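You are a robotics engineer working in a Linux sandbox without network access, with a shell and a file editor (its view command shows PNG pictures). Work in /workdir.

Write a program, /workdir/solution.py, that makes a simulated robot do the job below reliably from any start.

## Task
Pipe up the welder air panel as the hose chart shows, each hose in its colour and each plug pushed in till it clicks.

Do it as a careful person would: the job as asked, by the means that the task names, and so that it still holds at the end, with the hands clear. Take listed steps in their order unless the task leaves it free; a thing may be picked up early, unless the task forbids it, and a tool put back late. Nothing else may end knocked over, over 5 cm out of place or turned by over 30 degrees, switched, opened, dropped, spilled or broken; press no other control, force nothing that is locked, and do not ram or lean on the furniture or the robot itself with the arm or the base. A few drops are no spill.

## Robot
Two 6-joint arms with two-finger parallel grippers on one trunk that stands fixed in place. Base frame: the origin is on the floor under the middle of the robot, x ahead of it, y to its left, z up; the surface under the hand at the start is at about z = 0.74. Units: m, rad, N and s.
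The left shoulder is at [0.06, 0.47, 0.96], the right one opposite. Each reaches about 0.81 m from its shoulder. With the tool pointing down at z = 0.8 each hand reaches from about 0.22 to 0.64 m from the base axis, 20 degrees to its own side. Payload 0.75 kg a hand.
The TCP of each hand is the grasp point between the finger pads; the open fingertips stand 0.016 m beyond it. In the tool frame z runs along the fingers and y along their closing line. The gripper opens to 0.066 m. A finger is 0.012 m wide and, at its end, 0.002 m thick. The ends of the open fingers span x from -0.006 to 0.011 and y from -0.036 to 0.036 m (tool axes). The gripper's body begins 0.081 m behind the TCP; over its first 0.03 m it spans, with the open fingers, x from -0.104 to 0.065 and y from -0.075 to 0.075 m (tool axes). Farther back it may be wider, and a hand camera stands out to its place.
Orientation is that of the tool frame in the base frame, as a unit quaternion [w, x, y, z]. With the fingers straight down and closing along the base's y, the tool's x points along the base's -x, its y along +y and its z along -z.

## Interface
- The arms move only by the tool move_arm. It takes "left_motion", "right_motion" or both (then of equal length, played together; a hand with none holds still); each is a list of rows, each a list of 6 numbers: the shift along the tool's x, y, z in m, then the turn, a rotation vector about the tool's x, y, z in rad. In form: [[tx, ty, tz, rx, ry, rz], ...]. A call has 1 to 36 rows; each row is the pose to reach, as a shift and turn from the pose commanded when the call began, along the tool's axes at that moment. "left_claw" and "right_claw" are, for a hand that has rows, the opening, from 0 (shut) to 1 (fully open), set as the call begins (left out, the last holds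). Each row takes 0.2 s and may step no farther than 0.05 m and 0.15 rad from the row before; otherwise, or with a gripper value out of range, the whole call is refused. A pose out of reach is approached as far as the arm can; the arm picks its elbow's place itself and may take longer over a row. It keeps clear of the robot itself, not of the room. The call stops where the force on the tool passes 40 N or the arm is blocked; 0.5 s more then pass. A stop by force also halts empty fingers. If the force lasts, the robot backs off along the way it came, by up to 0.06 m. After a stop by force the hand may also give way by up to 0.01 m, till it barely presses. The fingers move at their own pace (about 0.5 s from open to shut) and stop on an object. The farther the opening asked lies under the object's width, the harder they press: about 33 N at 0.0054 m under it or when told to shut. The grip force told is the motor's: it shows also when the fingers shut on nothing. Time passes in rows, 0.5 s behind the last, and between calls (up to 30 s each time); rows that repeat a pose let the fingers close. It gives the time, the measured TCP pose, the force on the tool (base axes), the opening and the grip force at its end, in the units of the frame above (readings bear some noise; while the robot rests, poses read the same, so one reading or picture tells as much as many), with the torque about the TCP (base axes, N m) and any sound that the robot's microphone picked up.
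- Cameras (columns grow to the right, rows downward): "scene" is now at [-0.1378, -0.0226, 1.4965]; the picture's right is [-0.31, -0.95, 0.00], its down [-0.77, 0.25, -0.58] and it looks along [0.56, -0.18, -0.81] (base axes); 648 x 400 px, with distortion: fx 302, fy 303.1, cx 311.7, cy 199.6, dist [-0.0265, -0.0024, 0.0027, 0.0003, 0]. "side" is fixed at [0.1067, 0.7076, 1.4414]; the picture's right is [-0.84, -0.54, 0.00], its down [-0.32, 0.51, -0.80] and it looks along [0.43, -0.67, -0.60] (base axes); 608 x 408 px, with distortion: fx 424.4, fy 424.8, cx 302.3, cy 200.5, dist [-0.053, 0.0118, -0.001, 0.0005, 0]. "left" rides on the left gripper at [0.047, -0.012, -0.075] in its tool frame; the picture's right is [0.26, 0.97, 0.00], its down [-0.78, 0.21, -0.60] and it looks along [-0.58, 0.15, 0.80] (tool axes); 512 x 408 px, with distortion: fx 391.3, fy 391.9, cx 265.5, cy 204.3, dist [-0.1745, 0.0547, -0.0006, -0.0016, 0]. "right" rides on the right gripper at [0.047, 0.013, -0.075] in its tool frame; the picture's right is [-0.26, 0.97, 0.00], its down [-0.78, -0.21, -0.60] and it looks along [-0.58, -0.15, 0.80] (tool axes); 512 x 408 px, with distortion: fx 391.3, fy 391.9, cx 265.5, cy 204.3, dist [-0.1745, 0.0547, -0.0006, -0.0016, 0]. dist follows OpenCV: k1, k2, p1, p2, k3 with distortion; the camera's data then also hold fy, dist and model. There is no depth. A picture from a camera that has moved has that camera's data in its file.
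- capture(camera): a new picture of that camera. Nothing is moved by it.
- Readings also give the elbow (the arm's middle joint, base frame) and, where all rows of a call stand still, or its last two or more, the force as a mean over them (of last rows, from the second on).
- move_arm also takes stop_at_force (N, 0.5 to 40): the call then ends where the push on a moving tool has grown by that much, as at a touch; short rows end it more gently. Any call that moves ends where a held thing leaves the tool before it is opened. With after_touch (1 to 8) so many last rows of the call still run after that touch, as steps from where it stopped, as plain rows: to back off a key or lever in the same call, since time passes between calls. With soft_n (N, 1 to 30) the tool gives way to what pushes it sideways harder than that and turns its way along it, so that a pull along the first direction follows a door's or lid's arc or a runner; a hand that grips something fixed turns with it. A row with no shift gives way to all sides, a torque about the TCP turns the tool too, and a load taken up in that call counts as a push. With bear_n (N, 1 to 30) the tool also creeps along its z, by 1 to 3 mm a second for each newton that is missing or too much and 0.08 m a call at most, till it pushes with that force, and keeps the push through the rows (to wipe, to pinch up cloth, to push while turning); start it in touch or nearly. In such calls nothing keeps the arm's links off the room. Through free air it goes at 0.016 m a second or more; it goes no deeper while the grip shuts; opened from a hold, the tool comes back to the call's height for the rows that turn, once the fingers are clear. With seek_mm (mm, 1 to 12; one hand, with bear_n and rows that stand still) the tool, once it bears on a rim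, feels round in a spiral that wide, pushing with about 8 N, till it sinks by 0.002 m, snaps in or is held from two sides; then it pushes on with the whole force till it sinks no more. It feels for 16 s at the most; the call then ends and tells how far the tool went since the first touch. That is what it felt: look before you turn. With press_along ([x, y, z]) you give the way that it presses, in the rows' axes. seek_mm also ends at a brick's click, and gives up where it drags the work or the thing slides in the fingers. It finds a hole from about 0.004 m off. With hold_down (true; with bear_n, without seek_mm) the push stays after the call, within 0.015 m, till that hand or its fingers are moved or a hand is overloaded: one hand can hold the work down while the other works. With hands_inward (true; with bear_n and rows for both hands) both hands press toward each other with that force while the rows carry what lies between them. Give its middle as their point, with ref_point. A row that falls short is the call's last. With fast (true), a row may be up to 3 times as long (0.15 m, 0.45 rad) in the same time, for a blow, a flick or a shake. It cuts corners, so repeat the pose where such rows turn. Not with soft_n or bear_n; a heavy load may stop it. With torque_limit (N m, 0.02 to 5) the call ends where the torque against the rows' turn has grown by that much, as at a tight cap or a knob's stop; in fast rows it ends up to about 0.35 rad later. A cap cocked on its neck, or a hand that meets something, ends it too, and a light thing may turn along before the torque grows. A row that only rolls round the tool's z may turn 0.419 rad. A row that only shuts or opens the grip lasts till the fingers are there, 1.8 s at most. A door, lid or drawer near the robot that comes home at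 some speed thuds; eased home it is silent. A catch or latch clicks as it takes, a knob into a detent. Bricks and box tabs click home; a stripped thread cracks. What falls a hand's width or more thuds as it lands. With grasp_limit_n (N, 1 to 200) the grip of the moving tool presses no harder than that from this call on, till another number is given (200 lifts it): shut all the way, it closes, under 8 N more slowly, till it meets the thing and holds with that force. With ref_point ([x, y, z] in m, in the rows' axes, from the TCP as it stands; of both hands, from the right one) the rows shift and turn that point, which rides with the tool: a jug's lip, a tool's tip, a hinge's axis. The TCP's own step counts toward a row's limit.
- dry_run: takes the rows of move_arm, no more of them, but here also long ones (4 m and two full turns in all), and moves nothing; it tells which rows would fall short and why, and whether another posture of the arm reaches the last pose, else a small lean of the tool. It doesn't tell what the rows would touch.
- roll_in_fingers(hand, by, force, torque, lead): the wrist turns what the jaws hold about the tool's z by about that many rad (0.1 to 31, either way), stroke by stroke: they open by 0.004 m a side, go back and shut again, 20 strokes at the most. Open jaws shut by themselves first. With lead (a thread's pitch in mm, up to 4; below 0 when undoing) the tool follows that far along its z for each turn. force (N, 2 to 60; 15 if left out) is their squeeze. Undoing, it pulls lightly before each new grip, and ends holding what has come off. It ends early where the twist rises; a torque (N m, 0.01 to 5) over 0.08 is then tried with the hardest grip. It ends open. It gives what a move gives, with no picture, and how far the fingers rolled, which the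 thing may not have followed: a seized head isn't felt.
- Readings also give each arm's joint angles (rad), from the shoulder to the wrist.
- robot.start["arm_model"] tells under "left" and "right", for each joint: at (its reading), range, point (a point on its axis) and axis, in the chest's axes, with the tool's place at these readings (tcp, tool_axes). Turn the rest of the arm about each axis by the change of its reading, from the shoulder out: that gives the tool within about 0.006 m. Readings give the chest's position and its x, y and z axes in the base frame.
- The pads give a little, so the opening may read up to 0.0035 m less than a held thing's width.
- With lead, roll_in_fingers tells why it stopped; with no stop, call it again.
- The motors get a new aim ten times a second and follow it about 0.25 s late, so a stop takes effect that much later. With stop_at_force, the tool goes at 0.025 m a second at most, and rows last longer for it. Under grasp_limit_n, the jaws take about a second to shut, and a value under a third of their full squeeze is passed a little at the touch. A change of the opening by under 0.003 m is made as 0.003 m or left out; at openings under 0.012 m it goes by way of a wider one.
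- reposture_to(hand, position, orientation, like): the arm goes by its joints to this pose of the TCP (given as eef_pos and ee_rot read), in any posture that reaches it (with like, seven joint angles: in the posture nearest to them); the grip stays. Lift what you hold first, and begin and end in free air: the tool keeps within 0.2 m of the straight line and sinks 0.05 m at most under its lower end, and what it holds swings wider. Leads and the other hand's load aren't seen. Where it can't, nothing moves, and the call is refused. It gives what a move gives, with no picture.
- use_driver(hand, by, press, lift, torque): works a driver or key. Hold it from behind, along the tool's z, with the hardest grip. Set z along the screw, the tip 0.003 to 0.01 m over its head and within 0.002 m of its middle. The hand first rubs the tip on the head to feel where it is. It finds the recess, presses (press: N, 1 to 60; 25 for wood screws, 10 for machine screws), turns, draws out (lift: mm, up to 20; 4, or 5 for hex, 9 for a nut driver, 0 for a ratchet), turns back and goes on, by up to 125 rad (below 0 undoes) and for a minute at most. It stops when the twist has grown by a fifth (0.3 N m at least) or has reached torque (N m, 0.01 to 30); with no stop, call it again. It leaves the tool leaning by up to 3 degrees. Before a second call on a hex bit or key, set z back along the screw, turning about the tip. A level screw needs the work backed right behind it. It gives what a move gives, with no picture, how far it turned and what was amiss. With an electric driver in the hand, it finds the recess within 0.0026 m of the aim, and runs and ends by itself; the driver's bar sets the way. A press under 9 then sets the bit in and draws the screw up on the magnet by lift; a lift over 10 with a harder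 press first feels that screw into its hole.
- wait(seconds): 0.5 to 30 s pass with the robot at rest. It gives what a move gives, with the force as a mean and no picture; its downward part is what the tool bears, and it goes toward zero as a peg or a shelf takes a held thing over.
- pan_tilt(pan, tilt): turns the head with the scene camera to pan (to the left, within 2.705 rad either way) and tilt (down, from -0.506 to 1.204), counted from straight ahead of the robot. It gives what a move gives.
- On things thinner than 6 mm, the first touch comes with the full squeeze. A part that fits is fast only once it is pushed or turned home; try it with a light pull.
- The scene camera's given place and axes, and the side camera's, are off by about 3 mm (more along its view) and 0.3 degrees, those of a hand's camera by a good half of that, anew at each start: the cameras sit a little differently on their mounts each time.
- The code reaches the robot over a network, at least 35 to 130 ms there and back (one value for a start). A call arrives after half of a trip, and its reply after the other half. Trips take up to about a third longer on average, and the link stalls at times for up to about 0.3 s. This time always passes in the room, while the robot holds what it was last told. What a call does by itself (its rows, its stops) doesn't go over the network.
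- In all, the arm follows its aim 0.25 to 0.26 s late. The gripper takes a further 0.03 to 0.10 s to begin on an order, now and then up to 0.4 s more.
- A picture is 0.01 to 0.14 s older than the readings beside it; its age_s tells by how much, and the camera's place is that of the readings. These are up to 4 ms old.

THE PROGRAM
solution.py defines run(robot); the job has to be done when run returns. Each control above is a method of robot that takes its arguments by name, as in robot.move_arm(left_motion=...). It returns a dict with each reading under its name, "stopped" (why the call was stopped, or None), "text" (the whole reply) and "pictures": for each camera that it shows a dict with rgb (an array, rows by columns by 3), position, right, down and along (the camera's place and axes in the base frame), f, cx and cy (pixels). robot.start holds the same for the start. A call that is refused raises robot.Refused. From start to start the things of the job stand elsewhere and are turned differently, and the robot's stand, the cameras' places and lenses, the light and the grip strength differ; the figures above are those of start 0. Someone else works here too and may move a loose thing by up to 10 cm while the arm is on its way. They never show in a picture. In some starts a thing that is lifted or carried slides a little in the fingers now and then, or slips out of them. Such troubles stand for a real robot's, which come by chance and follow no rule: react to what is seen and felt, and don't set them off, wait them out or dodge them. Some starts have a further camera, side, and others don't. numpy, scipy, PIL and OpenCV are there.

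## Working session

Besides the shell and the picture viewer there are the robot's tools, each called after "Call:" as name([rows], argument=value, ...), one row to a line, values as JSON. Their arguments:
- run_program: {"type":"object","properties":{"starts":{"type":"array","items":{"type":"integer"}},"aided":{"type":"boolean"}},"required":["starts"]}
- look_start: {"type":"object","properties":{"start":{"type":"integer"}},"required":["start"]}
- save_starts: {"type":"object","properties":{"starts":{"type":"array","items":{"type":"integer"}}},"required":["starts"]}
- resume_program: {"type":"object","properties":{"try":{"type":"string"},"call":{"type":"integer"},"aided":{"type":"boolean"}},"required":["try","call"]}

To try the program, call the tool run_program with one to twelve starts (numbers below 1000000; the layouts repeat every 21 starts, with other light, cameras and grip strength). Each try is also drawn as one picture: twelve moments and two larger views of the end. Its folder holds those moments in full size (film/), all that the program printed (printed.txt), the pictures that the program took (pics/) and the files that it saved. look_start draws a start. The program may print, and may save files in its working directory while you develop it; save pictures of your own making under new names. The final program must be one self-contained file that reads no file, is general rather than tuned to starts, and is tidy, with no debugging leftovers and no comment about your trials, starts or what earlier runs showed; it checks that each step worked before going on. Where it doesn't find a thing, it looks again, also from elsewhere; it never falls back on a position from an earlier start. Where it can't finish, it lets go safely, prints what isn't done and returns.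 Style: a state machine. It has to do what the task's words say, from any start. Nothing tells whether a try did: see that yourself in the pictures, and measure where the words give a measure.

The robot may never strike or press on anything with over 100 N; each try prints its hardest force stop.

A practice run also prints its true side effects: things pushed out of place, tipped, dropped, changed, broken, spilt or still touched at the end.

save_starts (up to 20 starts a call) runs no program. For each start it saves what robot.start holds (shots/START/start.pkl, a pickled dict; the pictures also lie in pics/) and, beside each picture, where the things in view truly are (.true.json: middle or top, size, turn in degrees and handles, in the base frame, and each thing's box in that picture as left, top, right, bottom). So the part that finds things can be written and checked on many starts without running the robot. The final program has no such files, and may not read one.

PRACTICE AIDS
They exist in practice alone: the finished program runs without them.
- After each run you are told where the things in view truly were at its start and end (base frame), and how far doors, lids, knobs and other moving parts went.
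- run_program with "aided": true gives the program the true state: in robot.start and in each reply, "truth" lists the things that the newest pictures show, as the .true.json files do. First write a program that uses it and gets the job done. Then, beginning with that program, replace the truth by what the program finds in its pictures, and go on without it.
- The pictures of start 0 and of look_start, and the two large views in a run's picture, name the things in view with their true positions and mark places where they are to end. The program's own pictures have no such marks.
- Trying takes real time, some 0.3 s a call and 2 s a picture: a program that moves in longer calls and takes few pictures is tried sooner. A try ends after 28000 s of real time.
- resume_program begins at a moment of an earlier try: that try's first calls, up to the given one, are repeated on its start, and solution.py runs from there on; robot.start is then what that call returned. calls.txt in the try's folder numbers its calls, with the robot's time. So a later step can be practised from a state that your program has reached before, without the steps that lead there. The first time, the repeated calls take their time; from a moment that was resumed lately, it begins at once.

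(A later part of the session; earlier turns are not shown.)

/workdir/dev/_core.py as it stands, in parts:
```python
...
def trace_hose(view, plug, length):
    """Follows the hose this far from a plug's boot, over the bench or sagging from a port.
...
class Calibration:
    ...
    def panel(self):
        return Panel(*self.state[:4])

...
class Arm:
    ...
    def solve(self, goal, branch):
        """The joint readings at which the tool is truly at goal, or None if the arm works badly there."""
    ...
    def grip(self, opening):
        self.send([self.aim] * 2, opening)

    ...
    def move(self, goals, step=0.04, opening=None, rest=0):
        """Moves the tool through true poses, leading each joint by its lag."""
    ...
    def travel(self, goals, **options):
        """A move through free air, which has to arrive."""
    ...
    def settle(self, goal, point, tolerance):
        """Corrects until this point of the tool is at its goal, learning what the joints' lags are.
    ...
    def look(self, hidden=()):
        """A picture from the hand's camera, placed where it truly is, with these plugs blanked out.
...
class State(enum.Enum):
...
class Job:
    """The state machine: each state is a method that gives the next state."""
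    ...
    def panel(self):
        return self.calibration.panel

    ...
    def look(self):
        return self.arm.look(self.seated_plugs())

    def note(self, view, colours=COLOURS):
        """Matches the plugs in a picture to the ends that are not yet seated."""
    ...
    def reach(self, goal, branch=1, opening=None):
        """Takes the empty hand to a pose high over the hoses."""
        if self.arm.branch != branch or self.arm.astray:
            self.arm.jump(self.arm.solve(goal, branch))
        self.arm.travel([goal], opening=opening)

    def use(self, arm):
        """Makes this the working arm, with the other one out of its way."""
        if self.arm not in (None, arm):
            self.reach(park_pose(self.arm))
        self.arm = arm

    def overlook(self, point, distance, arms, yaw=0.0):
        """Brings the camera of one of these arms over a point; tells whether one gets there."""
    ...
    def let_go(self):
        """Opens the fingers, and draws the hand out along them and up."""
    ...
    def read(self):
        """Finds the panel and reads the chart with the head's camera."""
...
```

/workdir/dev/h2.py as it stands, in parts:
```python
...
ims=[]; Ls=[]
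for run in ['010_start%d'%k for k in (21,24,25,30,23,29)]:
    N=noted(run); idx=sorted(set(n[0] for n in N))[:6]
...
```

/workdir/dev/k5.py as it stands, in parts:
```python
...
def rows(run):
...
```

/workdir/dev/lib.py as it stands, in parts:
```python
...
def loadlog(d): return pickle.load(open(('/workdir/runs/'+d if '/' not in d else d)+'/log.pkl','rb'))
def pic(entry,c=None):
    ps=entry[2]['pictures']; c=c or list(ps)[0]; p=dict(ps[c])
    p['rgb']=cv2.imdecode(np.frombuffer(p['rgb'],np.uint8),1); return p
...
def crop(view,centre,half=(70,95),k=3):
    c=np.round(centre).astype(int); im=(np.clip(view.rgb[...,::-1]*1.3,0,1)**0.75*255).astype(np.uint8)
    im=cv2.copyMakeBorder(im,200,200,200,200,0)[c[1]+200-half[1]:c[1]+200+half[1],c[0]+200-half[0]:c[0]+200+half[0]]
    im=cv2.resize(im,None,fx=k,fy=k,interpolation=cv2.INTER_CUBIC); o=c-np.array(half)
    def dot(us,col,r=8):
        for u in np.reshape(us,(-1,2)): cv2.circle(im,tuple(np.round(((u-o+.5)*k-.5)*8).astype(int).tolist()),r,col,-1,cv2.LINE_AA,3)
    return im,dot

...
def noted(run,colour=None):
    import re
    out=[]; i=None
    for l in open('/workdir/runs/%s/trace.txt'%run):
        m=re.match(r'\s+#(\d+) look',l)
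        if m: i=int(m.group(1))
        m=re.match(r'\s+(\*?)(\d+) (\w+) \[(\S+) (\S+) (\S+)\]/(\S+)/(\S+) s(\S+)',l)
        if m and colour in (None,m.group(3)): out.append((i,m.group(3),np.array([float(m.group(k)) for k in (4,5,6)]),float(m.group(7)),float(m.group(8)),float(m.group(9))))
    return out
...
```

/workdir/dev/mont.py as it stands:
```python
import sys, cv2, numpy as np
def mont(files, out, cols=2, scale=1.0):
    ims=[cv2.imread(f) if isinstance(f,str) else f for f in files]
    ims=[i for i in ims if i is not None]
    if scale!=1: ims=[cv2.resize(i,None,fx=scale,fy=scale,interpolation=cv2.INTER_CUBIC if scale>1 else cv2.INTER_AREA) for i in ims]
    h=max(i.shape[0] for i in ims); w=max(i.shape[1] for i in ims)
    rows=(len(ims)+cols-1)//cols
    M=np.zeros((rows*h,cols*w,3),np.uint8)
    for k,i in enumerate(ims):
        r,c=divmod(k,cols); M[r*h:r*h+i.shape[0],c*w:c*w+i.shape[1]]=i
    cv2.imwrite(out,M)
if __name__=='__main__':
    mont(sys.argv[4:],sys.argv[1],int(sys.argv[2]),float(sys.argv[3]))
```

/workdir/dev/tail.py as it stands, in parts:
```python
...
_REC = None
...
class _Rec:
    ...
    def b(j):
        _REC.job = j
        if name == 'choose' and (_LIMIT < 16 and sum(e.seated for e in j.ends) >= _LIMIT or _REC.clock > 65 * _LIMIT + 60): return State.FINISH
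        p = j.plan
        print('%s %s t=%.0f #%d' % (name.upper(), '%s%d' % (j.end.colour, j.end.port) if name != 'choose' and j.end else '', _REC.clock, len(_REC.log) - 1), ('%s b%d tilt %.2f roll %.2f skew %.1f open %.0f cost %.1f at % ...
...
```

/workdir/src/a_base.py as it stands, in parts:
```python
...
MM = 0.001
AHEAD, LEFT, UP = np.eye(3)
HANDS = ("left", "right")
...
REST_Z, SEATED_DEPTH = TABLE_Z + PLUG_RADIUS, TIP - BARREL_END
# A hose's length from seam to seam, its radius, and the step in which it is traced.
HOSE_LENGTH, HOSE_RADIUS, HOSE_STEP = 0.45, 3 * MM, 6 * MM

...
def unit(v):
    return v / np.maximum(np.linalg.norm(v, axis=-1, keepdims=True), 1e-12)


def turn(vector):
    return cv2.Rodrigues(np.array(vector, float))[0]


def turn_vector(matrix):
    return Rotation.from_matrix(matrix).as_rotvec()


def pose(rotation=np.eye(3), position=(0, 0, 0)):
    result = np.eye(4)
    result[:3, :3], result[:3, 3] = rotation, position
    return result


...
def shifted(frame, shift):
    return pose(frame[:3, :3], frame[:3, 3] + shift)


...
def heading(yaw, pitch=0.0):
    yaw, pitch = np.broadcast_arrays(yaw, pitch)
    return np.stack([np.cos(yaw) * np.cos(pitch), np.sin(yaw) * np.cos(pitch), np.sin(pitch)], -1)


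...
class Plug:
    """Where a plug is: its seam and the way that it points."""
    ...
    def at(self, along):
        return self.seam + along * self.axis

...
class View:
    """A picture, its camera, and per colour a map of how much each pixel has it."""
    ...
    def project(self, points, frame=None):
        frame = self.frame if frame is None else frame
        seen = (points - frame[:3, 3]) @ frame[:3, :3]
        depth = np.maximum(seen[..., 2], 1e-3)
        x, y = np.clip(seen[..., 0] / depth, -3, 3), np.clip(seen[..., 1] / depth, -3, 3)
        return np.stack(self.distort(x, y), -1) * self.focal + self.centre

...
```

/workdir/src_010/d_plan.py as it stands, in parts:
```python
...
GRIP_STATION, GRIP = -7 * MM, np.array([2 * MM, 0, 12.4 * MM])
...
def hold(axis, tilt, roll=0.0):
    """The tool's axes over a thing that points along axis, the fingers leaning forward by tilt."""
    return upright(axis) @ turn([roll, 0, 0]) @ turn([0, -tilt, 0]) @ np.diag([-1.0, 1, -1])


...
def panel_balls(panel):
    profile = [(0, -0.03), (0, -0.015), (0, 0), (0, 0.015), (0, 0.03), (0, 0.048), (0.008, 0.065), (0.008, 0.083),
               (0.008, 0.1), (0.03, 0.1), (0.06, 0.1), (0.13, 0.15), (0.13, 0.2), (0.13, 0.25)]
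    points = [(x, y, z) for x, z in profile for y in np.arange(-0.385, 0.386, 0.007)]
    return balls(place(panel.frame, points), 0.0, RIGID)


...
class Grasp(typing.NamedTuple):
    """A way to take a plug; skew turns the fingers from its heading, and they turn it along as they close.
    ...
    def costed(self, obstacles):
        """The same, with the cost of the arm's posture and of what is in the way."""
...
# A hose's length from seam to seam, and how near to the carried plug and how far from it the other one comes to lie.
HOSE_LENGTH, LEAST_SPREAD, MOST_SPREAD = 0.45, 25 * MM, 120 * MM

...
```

View /workdir/pics/a.png

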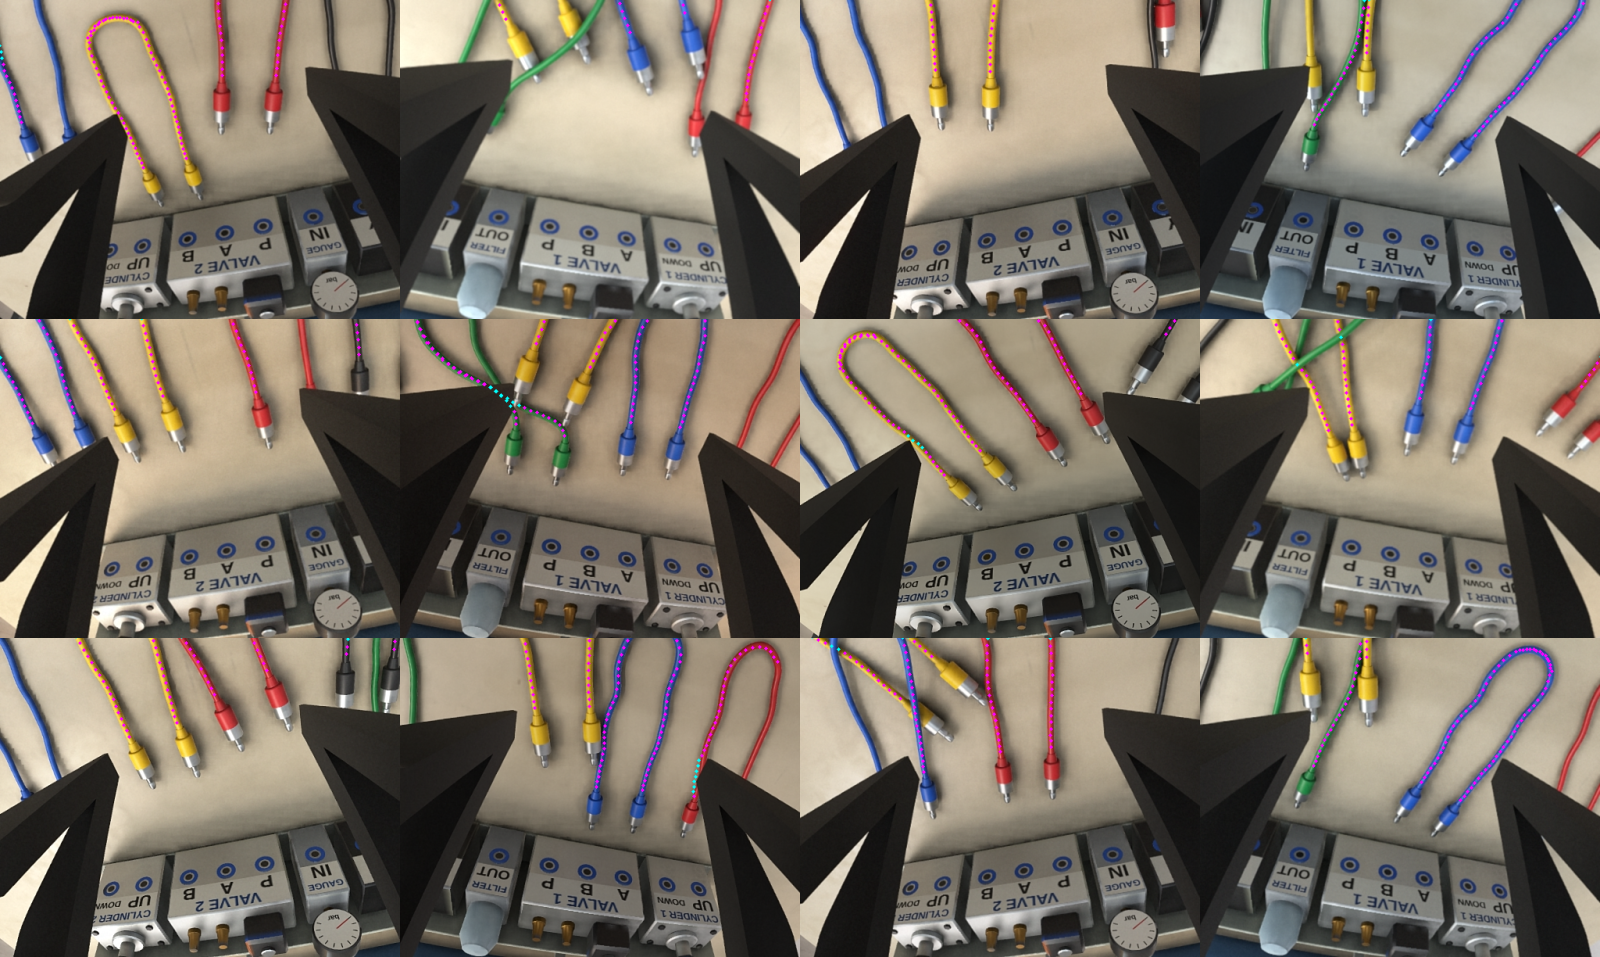

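```bash
cd /workdir && sed -i 's/^HOSE_LENGTH, HOSE_RADIUS, HOSE_STEP = 0.45/HOSE_LENGTH, HOSE_RADIUS, HOSE_STEP = 0.4/' src/a_base.py && sed -i 's/^HOSE_LENGTH, LEAST_SPREAD, MOST_SPREAD = 0.45, /LEAST_SPREAD, MOST_SPREAD = /' src/d_plan.py && cat > dev/x4.py <<'P'
def _dry(arm, goal):
    st = np.linalg.inv(arm.aim) @ goal
    r = arm.robot._r.dry_run(**{arm.hand + '_motion': [np.append(st[:3, 3], turn_vector(st[:3, :3])).tolist()]})
    return r['text'].replace('\n', ' ')[:230]
def _snap(j, what):
    print('NOTE snap', what, len(_REC.log)); j.robot.capture(camera='scene'); j.robot.capture(camera='side')
def _down(arm, goal, opening):
    arm.travel([shifted(goal, 0.03 * UP), shifted(goal, 0.007 * UP)], step=0.02, opening=opening, rest=1)
    arm.settle(shifted(goal, 0.005 * UP), GRIP, 2 * MM); f0 = arm.force[2]
    for h in (3.5, 2, 0.5, -1, -2.5, -4):
        arm.move([shifted(goal, h * MM * UP)])
        if arm.force[2] > 9: break
def _relay(j, colour, side, hand, back, lane):
    arm = j.arms[HANDS.index(hand)]; j.use(arm); panel = j.panel
    ends = [e for e in j.ends if e.colour == colour and (colour in ('green', 'black') or side * (7.5 - e.port) > 0)]
    j.end = ends[0]; mid = np.mean([e.plug.at(-0.075) for e in ends], 0)
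    j.overlook(mid, 0.33, [arm]); view = j.look(); j.note(view)
    T = [trace_hose(view, e.plug, 0.23) for e in ends]
    D = cdist(T[0][:, :2], T[1][:, :2]); print('NOTE length', [(6 * (k + 1 + D[k].argmin() + 1), round(1000 * D[k].min())) for k in (26, 28, 30)], T[0][28], T[1][28])
    x, y, z, yaw, _ = T[0][28 - back]; opts = []
    for yw, tilt in itertools.product((yaw, yaw + np.pi), (-0.3, 0, 0.3)):
        t = Plug(colour, (x, y, REST_Z - 0.7 * MM) - GRIP_STATION * heading(yw), heading(yw))
        g = Grasp(3 * abs(tilt), arm, 1, tilt, 0., 0., 0.03, t, 0.1).costed(panel_balls(panel)); opts.append(g)
    g = min(opts, key=lambda g: g.cost); goal = g.pose(); print('NOTE grasp', x, y, yaw, g.cost, g.tilt, _dry(arm, goal))
    j.reach(shifted(goal, 0.12 * UP)); _down(arm, goal, 0.03); arm.grip(0)
    t0 = arm.tool; fwd = unit((np.mean([e.plug.seam for e in ends], 0) - t0[:3, 3]) * [1, 1, 0])
    up = shifted(t0, 0.25 * UP + 0.07 * fwd)
    arm.move([shifted(t0, 0.06 * UP), shifted(t0, 0.15 * UP + 0.03 * fwd), up], step=0.025); _snap(j, 'lifted')
    R = turn(-UP * np.arctan2(fwd[1], fwd[0])) @ t0[:3, :3]; yy = panel.middle[1] + lane
    arm.move([pose(R, (0.36, yy, t0[2, 3] + 0.25))], step=0.025, rest=2); _snap(j, 'over')
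    arm.move([pose(R, (x_, yy, t0[2, 3] + h)) for x_, h in ((0.37, 0.17), (0.35, 0.12), (0.31, 0.06), (0.28, 0.006))], step=0.02); _snap(j, 'down')
    arm.grip(0.02); arm.move([shifted(arm.tool, 0.12 * UP)], step=0.025)
    j.reach(pose(hold(AHEAD, 0), (0.38, yy, 0.95))); j.overlook(np.array([0.42, yy, 0.74]), 0.33, [arm]); j.look()
def _exp(j):
    arm = j.arms[0]; j.use(arm)
    if _REC.start['left_eef_pos'][0] * 1e4 % 2 < 5:
        j.reach(pose(hold(AHEAD, 0), (0.33, 0.2, 0.9)))
        for y, yaw in ((0.0, -1.57), (0.0, 1.57), (0.2, -1.57), (0.2, 1.57), (0.2, 0), (0.4, -1.57), (0.4, 1.57), (0.55, -1.57), (0.55, 1.57)):
            for x in (0.24, 0.2, 0.17):
                g = pose(hold(heading(yaw), 0), (x, y, 0.757)); q = arm.solve(g, 1)
                print('DRY', x, y, yaw, None if q is None else np.round(q, 2), _dry(arm, g))
    for a in (('red', -1, 'right', 0, -0.52), ('green', 0, 'left', 0, -0.12 if j.panel.middle[1] > 0.02 else 0.05), ('blue', 1, 'left', 9, 0.52), ('yellow', 1, 'left', 15, 0.27)):
        try: _relay(j, *a)
        except Exception: print(_tb.format_exc()); j.let_go()
    return State.FINISH
Job.choose = _exp
P
./build.sh 16 dev/x4.py
```

```text
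(no output)
```

Call:
run_program(starts=[22,28])

```text
start 22: the program ran to its end; ended at 166 s after 158 calls; force stops 0; side effects: none; picture: runs/011_start22/film.png
truly, at the start (base frame, m): blue air hose middle [0.313, 0.268, 0.744]; blue hose plug middle [0.426, 0.26, 0.748], turned -106.0 degrees; blue hose plug middle [0.413, 0.214, 0.748], turned -106.0 degrees; red air hose middle [0.357, 0.376, 0.744]; red hose plug middle [0.463, 0.418, 0.748], turned -81.0 degrees; red hose plug middle [0.47, 0.37, 0.748], turned -81.0 degrees; yellow air hose middle [0.354, 0.138, 0.744]; yellow hose plug middle [0.464, 0.163, 0.748], turned -90.0 degrees; yellow hose plug middle [0.464, 0.115, 0.748], turned -90.0 degrees; black air hose middle [0.312, -0.058, 0.744]; black hose plug middle [0.419, -0.021, 0.748], turned -83.0 degrees; black hose plug middle [0.425, -0.068, 0.748], turned -83.0 degrees; green air hose middle [0.346, 0.037, 0.744]; green hose plug middle [0.453, 0.074, 0.748], turned -83.0 degrees; green hose plug middle [0.458, 0.027, 0.748], turned -83.0 degrees; yellow air hose middle [0.296, -0.276, 0.744]
truly, at the end (base frame, m): blue air hose middle [0.318, 0.511, 0.744]; blue hose plug middle [0.421, 0.543, 0.748], turned -79.0 degrees; blue hose plug middle [0.431, 0.529, 0.748], turned -76.0 degrees; red air hose middle [0.357, 0.376, 0.744]; red hose plug middle [0.463, 0.418, 0.748], turned -81.0 degrees; red hose plug middle [0.47, 0.37, 0.748], turned -81.0 degrees; yellow air hose middle [0.286, 0.244, 0.744]; yellow hose plug middle [0.381, 0.3, 0.748], turned -71.0 degrees; yellow hose plug middle [0.391, 0.28, 0.748], turned -60.0 degrees; black air hose middle [0.32, -0.117, 0.744]; black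 hose plug middle [0.427, -0.09, 0.748], turned -85.0 degrees; black hose plug middle [0.431, -0.108, 0.748], turned -76.0 degrees; green air hose middle [0.216, 0.002, 0.692]; green hose plug middle [0.31, -0.101, 0.754], turned -87.0 degrees; yellow air hose middle [0.296, -0.276, 0.744]; yellow hose plug middle [0.397, -0.227, 0.748], turned -77.0 degrees
NOT seated 0 setbacks 0 clock 165 real 893

start 28: the program ran to its end; ended at 131 s after 134 calls; force stops 0; side effects: none; picture: runs/011_start28/film.png
truly, at the start (base frame, m): blue air hose middle [0.273, 0.274, 0.744]; blue hose plug middle [0.373, 0.327, 0.748], turned -74.0 degrees; blue hose plug middle [0.386, 0.281, 0.748], turned -74.0 degrees; red air hose middle [0.383, 0.425, 0.744]; red hose plug middle [0.493, 0.401, 0.748], turned -114.0 degrees; red hose plug middle [0.474, 0.357, 0.748], turned -114.0 degrees; yellow air hose middle [0.401, 0.172, 0.744]; yellow hose plug middle [0.512, 0.197, 0.748], turned -90.0 degrees; yellow hose plug middle [0.512, 0.149, 0.748], turned -90.0 degrees; black air hose middle [0.363, -0.006, 0.744]; black hose plug middle [0.474, 0.016, 0.748], turned -91.0 degrees; black hose plug middle [0.473, -0.032, 0.748], turned -91.0 degrees; green air hose middle [0.315, 0.095, 0.744]; green hose plug middle [0.423, 0.128, 0.748], turned -85.0 degrees; green hose plug middle [0.427, 0.08, 0.748], turned -85.0 degrees; yellow air hose middle [0.333, -0.206, 0.744]
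truly, at the end (base frame, m): blue air hose middle [0.31, 0.578, 0.747]; blue hose plug middle [0.417, 0.55, 0.748], turned 85.0 degrees; blue hose plug middle [0.42, 0.567, 0.748], turned 74.0 degrees; red air hose middle [0.383, 0.425, 0.744]; red hose plug middle [0.493, 0.401, 0.748], turned -114.0 degrees; red hose plug middle [0.474, 0.357, 0.748], turned -114.0 degrees; yellow air hose middle [0.292, 0.3, 0.744]; yellow hose plug middle [0.396, 0.339, 0.748], turned -81.0 degrees; yellow hose plug middle [0.4, 0.318, 0.748], turned -69.0 degrees; black air hose middle [0.363, -0.006, 0.744]; black hose plug middle [0.474, 0.016, 0.748], turned -91.0 degrees; black hose plug middle [0.473, -0.032, 0.748], turned -91.0 degrees; green air hose middle [0.315, 0.095, 0.744]; green hose plug middle [0.423, 0.128, 0.748], turned -85.0 degrees; green hose plug middle [0.427, 0.08, 0.748], turned -85.0 degrees; yellow air hose middle [0.333, -0.206, 0.744]
NOT seated 0 setbacks 0 clock 131 real 581
```

```bash
cd /workdir; grep DRY runs/011_start22/trace.txt | cut -c1-200 | awk 'NR%1==0' | sed 's/DRY //' | cut -c1-170; for s in 22 28; do grep -E "NOTE|grip gap|Trouble|Error" runs/011_start$s/trace.txt | cut -c1-190 | grep -v "snap"; done
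```

```text
0.24 0.0 -1.57 [ 1.2   0.8   1.38 -0.    0.97 -0.33] left hand would fall short: row 1 (row 1: the arm would meet the robot's body; short by 0.013 m and 0.087 rad; no cle
0.2 0.0 -1.57 [ 1.27  0.77  1.45 -0.    0.94 -0.26] left hand would fall short: row 1 (row 1: the arm would meet the robot's body; short by 0.081 m and 0.454 rad; no clea
0.17 0.0 -1.57 [ 1.33  0.74  1.49 -0.    0.91 -0.2 ] left hand would fall short: row 1 (row 1: the arm would meet the robot's body; short by 0.111 m and 0.576 rad; no cle
0.24 0.0 1.57 [ 1.2   0.8   1.38 -0.    0.97  2.81] left hand would fall short: row 1 (row 1: the arm would meet the robot's body; short by 0.014 m and 0.07 rad; no clear
0.2 0.0 1.57 [ 1.27  0.77  1.45 -0.    0.94  2.88] left hand would fall short: row 1 (row 1: the arm would meet the robot's body; short by 0.081 m and 0.436 rad; no clear
0.17 0.0 1.57 [ 1.33  0.74  1.49 -0.    0.91  2.94] left hand would fall short: row 1 (row 1: the arm would meet the robot's body; short by 0.112 m and 0.559 rad; no clea
0.24 0.2 -1.57 [ 0.98  0.4   2.21 -0.    0.55 -0.56] left hand would fall short: row 1 (row 1: the arm would meet the robot's body; short by 0.008 m and 0.07 rad; no clea
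0.2 0.2 -1.57 [ 1.09  0.36  2.29 -0.    0.5  -0.45] left hand would fall short: row 1 (row 1: the arm would meet the robot's body; short by 0.057 m and 0.454 rad; no clea
0.17 0.2 -1.57 [ 1.18  0.34  2.33 -0.    0.48 -0.36] left hand would fall short: row 1 (row 1: the arm would meet the robot's body; short by 0.082 m and 0.576 rad; no cle
0.24 0.2 1.57 [ 0.98  0.4   2.21 -0.    0.55  2.58] left hand would fall short: row 1 (row 1: the arm would meet the robot's body; short by 0.008 m and 0.07 rad; no clear
0.2 0.2 1.57 [ 1.09  0.36  2.29 -0.    0.5   2.69] left hand would fall short: row 1 (row 1: the arm would meet the robot's body; short by 0.057 m and 0.436 rad; no clear
0.17 0.2 1.57 [ 1.18  0.34  2.33 -0.    0.48  2.78] left hand would fall short: row 1 (row 1: the arm would meet the robot's body; short by 0.082 m and 0.559 rad; no clea
0.24 0.2 0 [ 0.98  0.4   2.21 -0.    0.55  1.01] every row is in reach
0.2 0.2 0 [ 1.09  0.36  2.29 -0.    0.5   1.12] left hand would fall short: row 1 (row 1: the arm would meet the robot's body; short by 0.014 m and 0.0 rad; no clear post
0.17 0.2 0 [ 1.18  0.34  2.33 -0.    0.48  1.21] left hand would fall short: row 1 (row 1: the arm would meet the robot's body; short by 0.049 m and 0.017 rad; no clear p
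0.24 0.4 -1.57 [ 0.36  0.18  2.69 -0.    0.28 -1.17] left hand would fall short: row 1 (row 1: the arm would meet the robot's body; short by 0.012 m and 0.07 rad; no clea
0.2 0.4 -1.57 [ 0.46  0.13  2.82 -0.    0.21 -1.08] left hand would fall short: row 1 (row 1: the arm would meet the robot's body; short by 0.08 m and 0.454 rad; no clear
0.17 0.4 -1.57 None left hand would fall short: row 1 (row 1: the arm would meet the robot's body; short by 0.109 m and 0.576 rad; no clear posture reaches the last pose 
0.24 0.4 1.57 [ 0.36  0.18  2.69 -0.    0.28  1.97] left hand would fall short: row 1 (row 1: the arm would meet the robot's body; short by 0.012 m and 0.07 rad; no clear
0.2 0.4 1.57 [ 0.46  0.13  2.82 -0.    0.21  2.06] left hand would fall short: row 1 (row 1: the arm would meet the robot's body; short by 0.08 m and 0.436 rad; no clear 
0.17 0.4 1.57 None left hand would fall short: row 1 (row 1: the arm would meet the robot's body; short by 0.11 m and 0.559 rad; no clear posture reaches the last pose fr
0.24 0.55 -1.57 [-0.43  0.18  2.68 -0.    0.29 -1.96] left hand would fall short: row 1 (row 1: the arm would meet the robot's body; short by 0.019 m and 0.087 rad; no cl
0.2 0.55 -1.57 [-0.53  0.13  2.8  -0.    0.22 -2.06] left hand would fall short: row 1 (row 1: the arm would meet the robot's body; short by 0.117 m and 0.471 rad; no cle
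0.17 0.55 -1.57 None left hand would fall short: row 1 (row 1: the arm would meet the robot's body; short by 0.15 m and 0.576 rad; no clear posture reaches the last pose 
0.24 0.55 1.57 [-0.43  0.18  2.68 -0.    0.29  1.18] left hand would fall short: row 1 (row 1: the arm would meet the robot's body; short by 0.019 m and 0.07 rad; no clea
0.2 0.55 1.57 [-0.53  0.13  2.8  -0.    0.22  1.08] left hand would fall short: row 1 (row 1: the arm would meet the robot's body; short by 0.117 m and 0.454 rad; no clea
0.17 0.55 1.57 None left hand would fall short: row 1 (row 1: the arm would meet the robot's body; short by 0.159 m and 0.593 rad; no clear posture reaches the last pose 
NOTE length [(np.int64(318), 64), (np.int64(342), 66), (np.int64(366), 68)] [ 0.2424301  -0.12098671  0.743      -0.03876273  0.        ] [ 0.24534152 -0.18734592  0.743       0.14936483  0.
NOTE grasp 0.24243009630636597 -0.12098671386325294 -0.038762733515362933 0.0 0 every row is in reach
    grip gap 0.0 force 25.5
    grip gap 20.1 force 0.1
NOTE length [(np.int64(348), 2), (np.int64(348), 1), (np.int64(348), 1)] [ 0.26972104  0.02352819  0.743      -1.13092392  0.58659536] [0.2692494  0.02477266 0.743      1.55439913 0.63385278
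NOTE grasp 0.26972104330250224 0.02352818698299937 -1.1309239171830208 0.0 0 every row is in reach
    grip gap 4.6 force 33.1
    grip gap 19.8 force 0.2
NOTE length [(np.int64(342), 21), (np.int64(366), 29), (np.int64(384), 37)] [ 0.23780485  0.31605847  0.743      -0.37866167  0.        ] [ 0.2710858   0.31400428  0.743      -1.0977921   0.
NOTE grasp 0.2879795030509569 0.29609589280147547 -0.37866167062222034 0.043968224613386835 0 every row is in reach
    grip gap 4.6 force 33.1
    grip gap 20.5 force 0.0
NOTE length [(np.int64(342), 3), (np.int64(348), 3), (np.int64(342), 3)] [0.28297056 0.13095675 0.743      1.62197614 1.        ] [ 0.28269713  0.13381675  0.743      -1.61419353  1.        
NOTE grasp 0.35527135455439374 0.1608593056828129 0.09197613950426131 0.0 0 every row is in reach
    grip gap 4.6 force 32.7
    grip gap 19.5 force 0.1
NOTE length [(np.int64(324), 59), (np.int64(348), 60), (np.int64(372), 61)] [ 0.20881    -0.0581829   0.743      -0.07065059  0.        ] [ 0.20888358 -0.11837301  0.743       0.01758748  0.
NOTE grasp 0.2088099998549937 -0.05818289501235249 -0.07065058802104598 0.0 0 right hand would fall short: row 1 (row 1: the arm would meet the robot's body; short by 0.012 m and 0.0 rad; no
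    grip gap 0.0 force 25.6
    grip gap 19.9 force 0.0
NOTE length [(np.int64(354), 1), (np.int64(354), 1), (np.int64(354), 1)] [0.23706392 0.09772415 0.743      1.54450858 0.36330101] [ 0.23914612  0.09256259  0.743      -1.35321888  0.30337399
NOTE grasp 0.23706392126315282 0.09772415363695681 1.5445085843158326 0.0 0 left hand would fall short: row 1 (row 1: the arm would meet the robot's body; short by 0.039 m and 0.297 rad; no 
    raise Trouble("the hand did not arrive")
<run_path>.Trouble: the hand did not arrive
    grip gap 33.9 force 0.0
NOTE length [(np.int64(354), 6), (np.int64(360), 14), (np.int64(366), 24)] [0.18484827 0.2674837  0.743      0.62121607 0.        ] [ 0.20031001  0.25515414  0.743      -1.16798805  0.      
NOTE grasp 0.23258393104259795 0.2906481160748446 0.26121607326720686 0.8999999999999999 -0.3 every row is in reach
    grip gap 5.3 force 33.3
    grip gap 19.9 force 0.0
NOTE length [(np.int64(342), 2), (np.int64(342), 3), (np.int64(342), 3)] [0.32729799 0.17397399 0.743      1.54596245 0.9995349 ] [ 0.32914611  0.17812156  0.743      -1.54145909  1.        
NOTE grasp 0.40108482002304613 0.2046852079098024 0.015962446135193875 0.0 0 every row is in reach
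    grip gap 4.9 force 33.3
    grip gap 19.9 force 0.0
```

```bash
cd /workdir/dev && cat > h3.py <<'P'
from lib import *
import re
ims=[]
for run,sel in (('011_start22',range(3,12)),('011_start28',range(3,9))):
    L=loadlog(run); S=[(m.group(1),int(m.group(2))) for m in re.finditer(r'NOTE snap (\w+) (\d+)',open('/workdir/runs/%s/trace.txt'%run).read())]
    for k in sel:
        w,i=S[k]
        if w=='lifted' and run.endswith('28'): continue
        c='side'; v=View(pic(L[i+1],c)); hand='left'; tcp=np.array(L[i-1][2][hand+'_eef_pos']); tcp[2]=0.87
        if abs(tcp[1])>0.4: v=View(pic(L[i],'scene'))
        im,_=crop(v,np.clip(v.project(tcp+[0.05,0,0]),60,550),(80,80),2); cv2.putText(im,'%s %d %s'%(run[-2:],k//3,w),(3,16),0,0.55,(0,255,255),2); ims.append(im)
while len(ims)%5: ims.append(ims[0]*0)
cv2.imwrite('/workdir/pics/a.png',np.vstack([np.hstack(ims[k:k+5]) for k in range(0,len(ims),5)]))
P
python h3.py
```

```text
(no output)
```

View /workdir/pics/a.png

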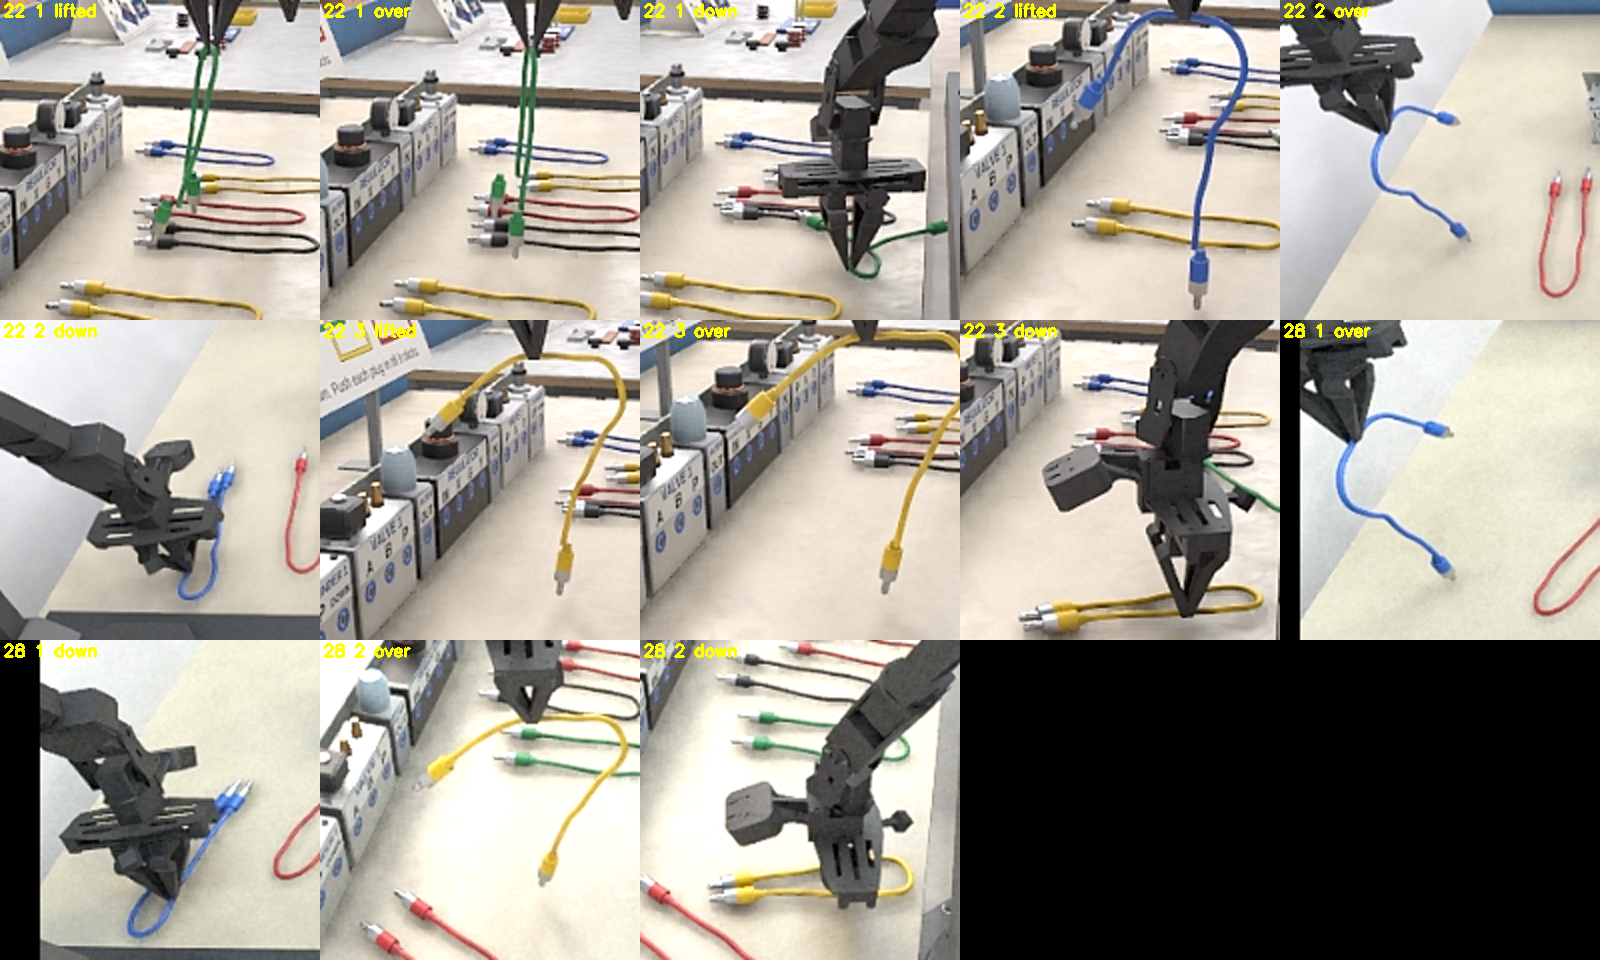

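```bash
cd /workdir/dev && cat > h4.py <<'P'
from lib import *
import re,collections
C=collections.Counter(); rows=[]
for k in (21,23,24,25,27,28,29,30):
    run='010_start%d'%k; L=loadlog(run)
    for i,(n,kw,r) in enumerate(L):
        if r.get('heard') or 'heard' in r.get('text',''): C[(n,str(r.get('heard')),'heard:' in r['text'])]+=1
    T=open('/workdir/runs/%s/trace.txt'%run).read()
    for m in re.finditer(r'GRASP (\w+) t=(\d+) #\d+ (\w) b(\S+) tilt (\S+)((?:(?!GRASP).)*?)\nPUSH[^\n]*#(\d+) \n((?:(?!RELEASE|RECOVER).)*)',T,re.S):
        held=re.findall(r'held \[(\S+) (\S+) (\S+)\] pitch (\S+) yaw (\S+) s (\S+)',m.group(6)); roll=re.findall(r'ALIGN.*roll (\S+)',m.group(6))
        if not held: continue
        P=re.findall(r'push tip \[(\S+) (\S+) (\S+)\] F \[(\S+) (\S+) (\S+)\].* f (\S+)',m.group(8)); I=re.findall(r'push tip \[(\S+) (\S+) (\S+)\] F \[(\S+) (\S+) (\S+)\].* f (\d+)',m.group(6))
        lvl=len(P)+('snap' not in m.group(8)); i0=int(m.group(7)); h='left' if m.group(3)=='l' else 'right'
        rows.append((k,m.group(1),h[0],int(m.group(4)),float(m.group(5)),float(roll[-1]),*map(float,held[-1]),lvl,len(I),float(I[-1][1]),float(I[-1][2]),[float(p[0]) for p in P],re.findall(r'limit at (\d+)',m.group(8)),m.group(2)))
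print(C)
for k in (21,23,24,25,27,28,29,30): print(k,' '.join('%s%s:%d'%(r[2],re.sub(r'\D','',r[1]),r[12]) for r in rows if r[0]==k))
A=np.array([(r[4],abs(r[5]),r[6],r[7],r[8],r[9],r[11],r[13],abs(r[14]),r[15],r[12]) for r in rows])
print(dict(zip('tilt roll hx hy hz pitch score nI ly lz'.split(),np.round(np.corrcoef(A.T)[-1],2).tolist())))
for r in rows:
    if r[12]==5: print(*r)
P
python h4.py
```

```text
Counter({('move_arm', 'snap', True): 107, ('move_arm', 'thud', True): 2, ('move_arm', 'pop, thud', True): 1, ('move_arm', 'pop', True): 1})
21 r13:3 r14:2 r12:4 r15:1 l3:3 l0:3 l2:3 l1:5 r10:4 r8:2 l7:2 l4:2 l6:4 l5:4 r11:3 r9:5
23 l3:2 l0:3 l2:2 l1:1 r7:3 l4:3 r5:5 r6:5 r9:3 r11:3 r13:5 r14:4 r12:2 r15:3 r10:2
24 l5:2 l6:4 r9:2 r11:3 l3:3 l0:3 r13:2 r14:5 r12:2 r15:1 l1:2 l2:4 l4:2 l7:3 l8:4 l3:5
25 l3:3 l0:1 r9:1 r11:3 r13:3 r14:1 r12:1 r15:4 l10:5 l8:4 l7:2 l4:1 l2:3
27 l3:2 l0:5 r5:1 l6:4 r9:1 r11:2 r13:2 r14:5 r12:2 r15:5 r10:3 r8:1 l2:1 l1:1 l4:2 l7:2
28 r13:3 r14:1 l3:2 l0:3 l2:2 r12:3 r15:1 l8:2 l10:5 l7:1 l4:4
29 l3:2 l0:2 l2:2 l1:5 r10:3 r8:2 r13:2 r14:2 r12:1 r15:1 l4:5 r7:2 r6:3 r9:1 r11:2
30 l3:2 l0:2 r9:2 r11:2 r13:2 r14:3 r12:5 r12:2 r10:2 r8:4 l2:2 l1:3 r7:3 l4:4 r6:4
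{'tilt': -0.01, 'roll': -0.05, 'hx': -0.29, 'hy': -0.1, 'hz': 0.12, 'pitch': -0.17, 'score': -0.22, 'nI': 0.09, 'ly': 0.03, 'lz': -0.07}
21 red1 l 1 0.75 0.12 4.3 0.5 -2.1 2.8 1.5 0.79 5 5 0.2 -0.1 [14.5, 15.5, 17.4, 19.1] [] 246
21 yellow9 r 1 0.75 0.0 -2.2 1.1 -1.3 -16.9 -1.3 0.6 5 4 -0.6 -1.1 [13.8, 15.0, 19.0, 19.4] ['40', '40', '40', '40'] 746
23 black5 r 1 0.65 0.24 -1.2 -0.4 -4.7 1.6 -1.8 0.83 5 5 -0.2 -1.1 [12.7, 13.0, 13.6, 15.5] ['40', '40'] 230
23 black6 r 1 0.55 0.12 1.3 -0.1 -0.3 -1.2 -0.5 0.78 5 5 0.3 -0.5 [12.5, 13.0, 13.4, 13.7] ['40'] 274
23 blue13 r -1 0.85 -0.12 0.3 -0.4 0.6 -0.7 0.1 0.69 5 3 0.6 0.0 [13.0, 13.8, 14.0, 15.1] ['40'] 860
24 blue14 r 1 0.55 -0.12 -2.2 1.6 -0.7 -1.8 -0.6 0.73 5 4 0.5 -0.2 [12.1, 12.9, 13.6, 15.3] ['40'] 426
24 blue3 l 1 0.65 0.0 0.9 0.7 1.4 -1.0 -0.1 0.8 5 4 -0.3 -0.7 [13.1, 14.0, 14.2, 16.1] ['40'] 1060
25 green10 l 1 0.65 -0.24 -0.4 1.9 1.9 -0.6 0.4 0.81 5 4 -0.4 -1.3 [14.4, 14.9, 15.3, 15.8] [] 300
27 blue0 l 1 0.65 0.12 -0.5 1.0 -0.3 -1.5 -0.3 0.8 5 4 0.2 -1.8 [13.6, 14.1, 15.5, 16.9] [] 54
27 blue14 r 1 0.55 -0.24 -0.2 -0.1 0.0 -1.4 -0.0 0.73 5 4 0.3 -0.0 [13.0, 13.1, 15.3, 21.6] [] 272
27 red15 r 1 0.55 -0.24 -1.8 -0.2 2.3 -1.4 -0.7 0.73 5 4 -0.3 0.4 [12.9, 13.9, 15.5, 16.8] ['40'] 339
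28 green10 l 1 0.75 -0.48 -4.1 1.0 2.1 4.2 -0.7 0.79 5 5 -1.2 -2.4 [11.7, 12.5, 13.9, 14.0] ['40', '40', '40'] 600
29 red1 l 1 0.65 0.0 -4.0 -0.0 4.5 -0.2 -0.7 0.79 5 4 -0.7 -1.2 [12.8, 13.2, 13.9, 16.7] [] 116
29 yellow4 l 1 0.55 0.0 1.0 -0.3 -0.4 -0.1 0.6 0.8 5 6 -0.0 -0.2 [12.4, 12.6, 12.8, 14.5] ['40'] 460
30 red12 r -1 0.85 -0.12 2.6 -0.5 -2.5 -1.7 -0.2 0.94 5 4 -0.4 -1.4 [12.3, 15.9, 17.9, 18.5] ['40'] 246
```

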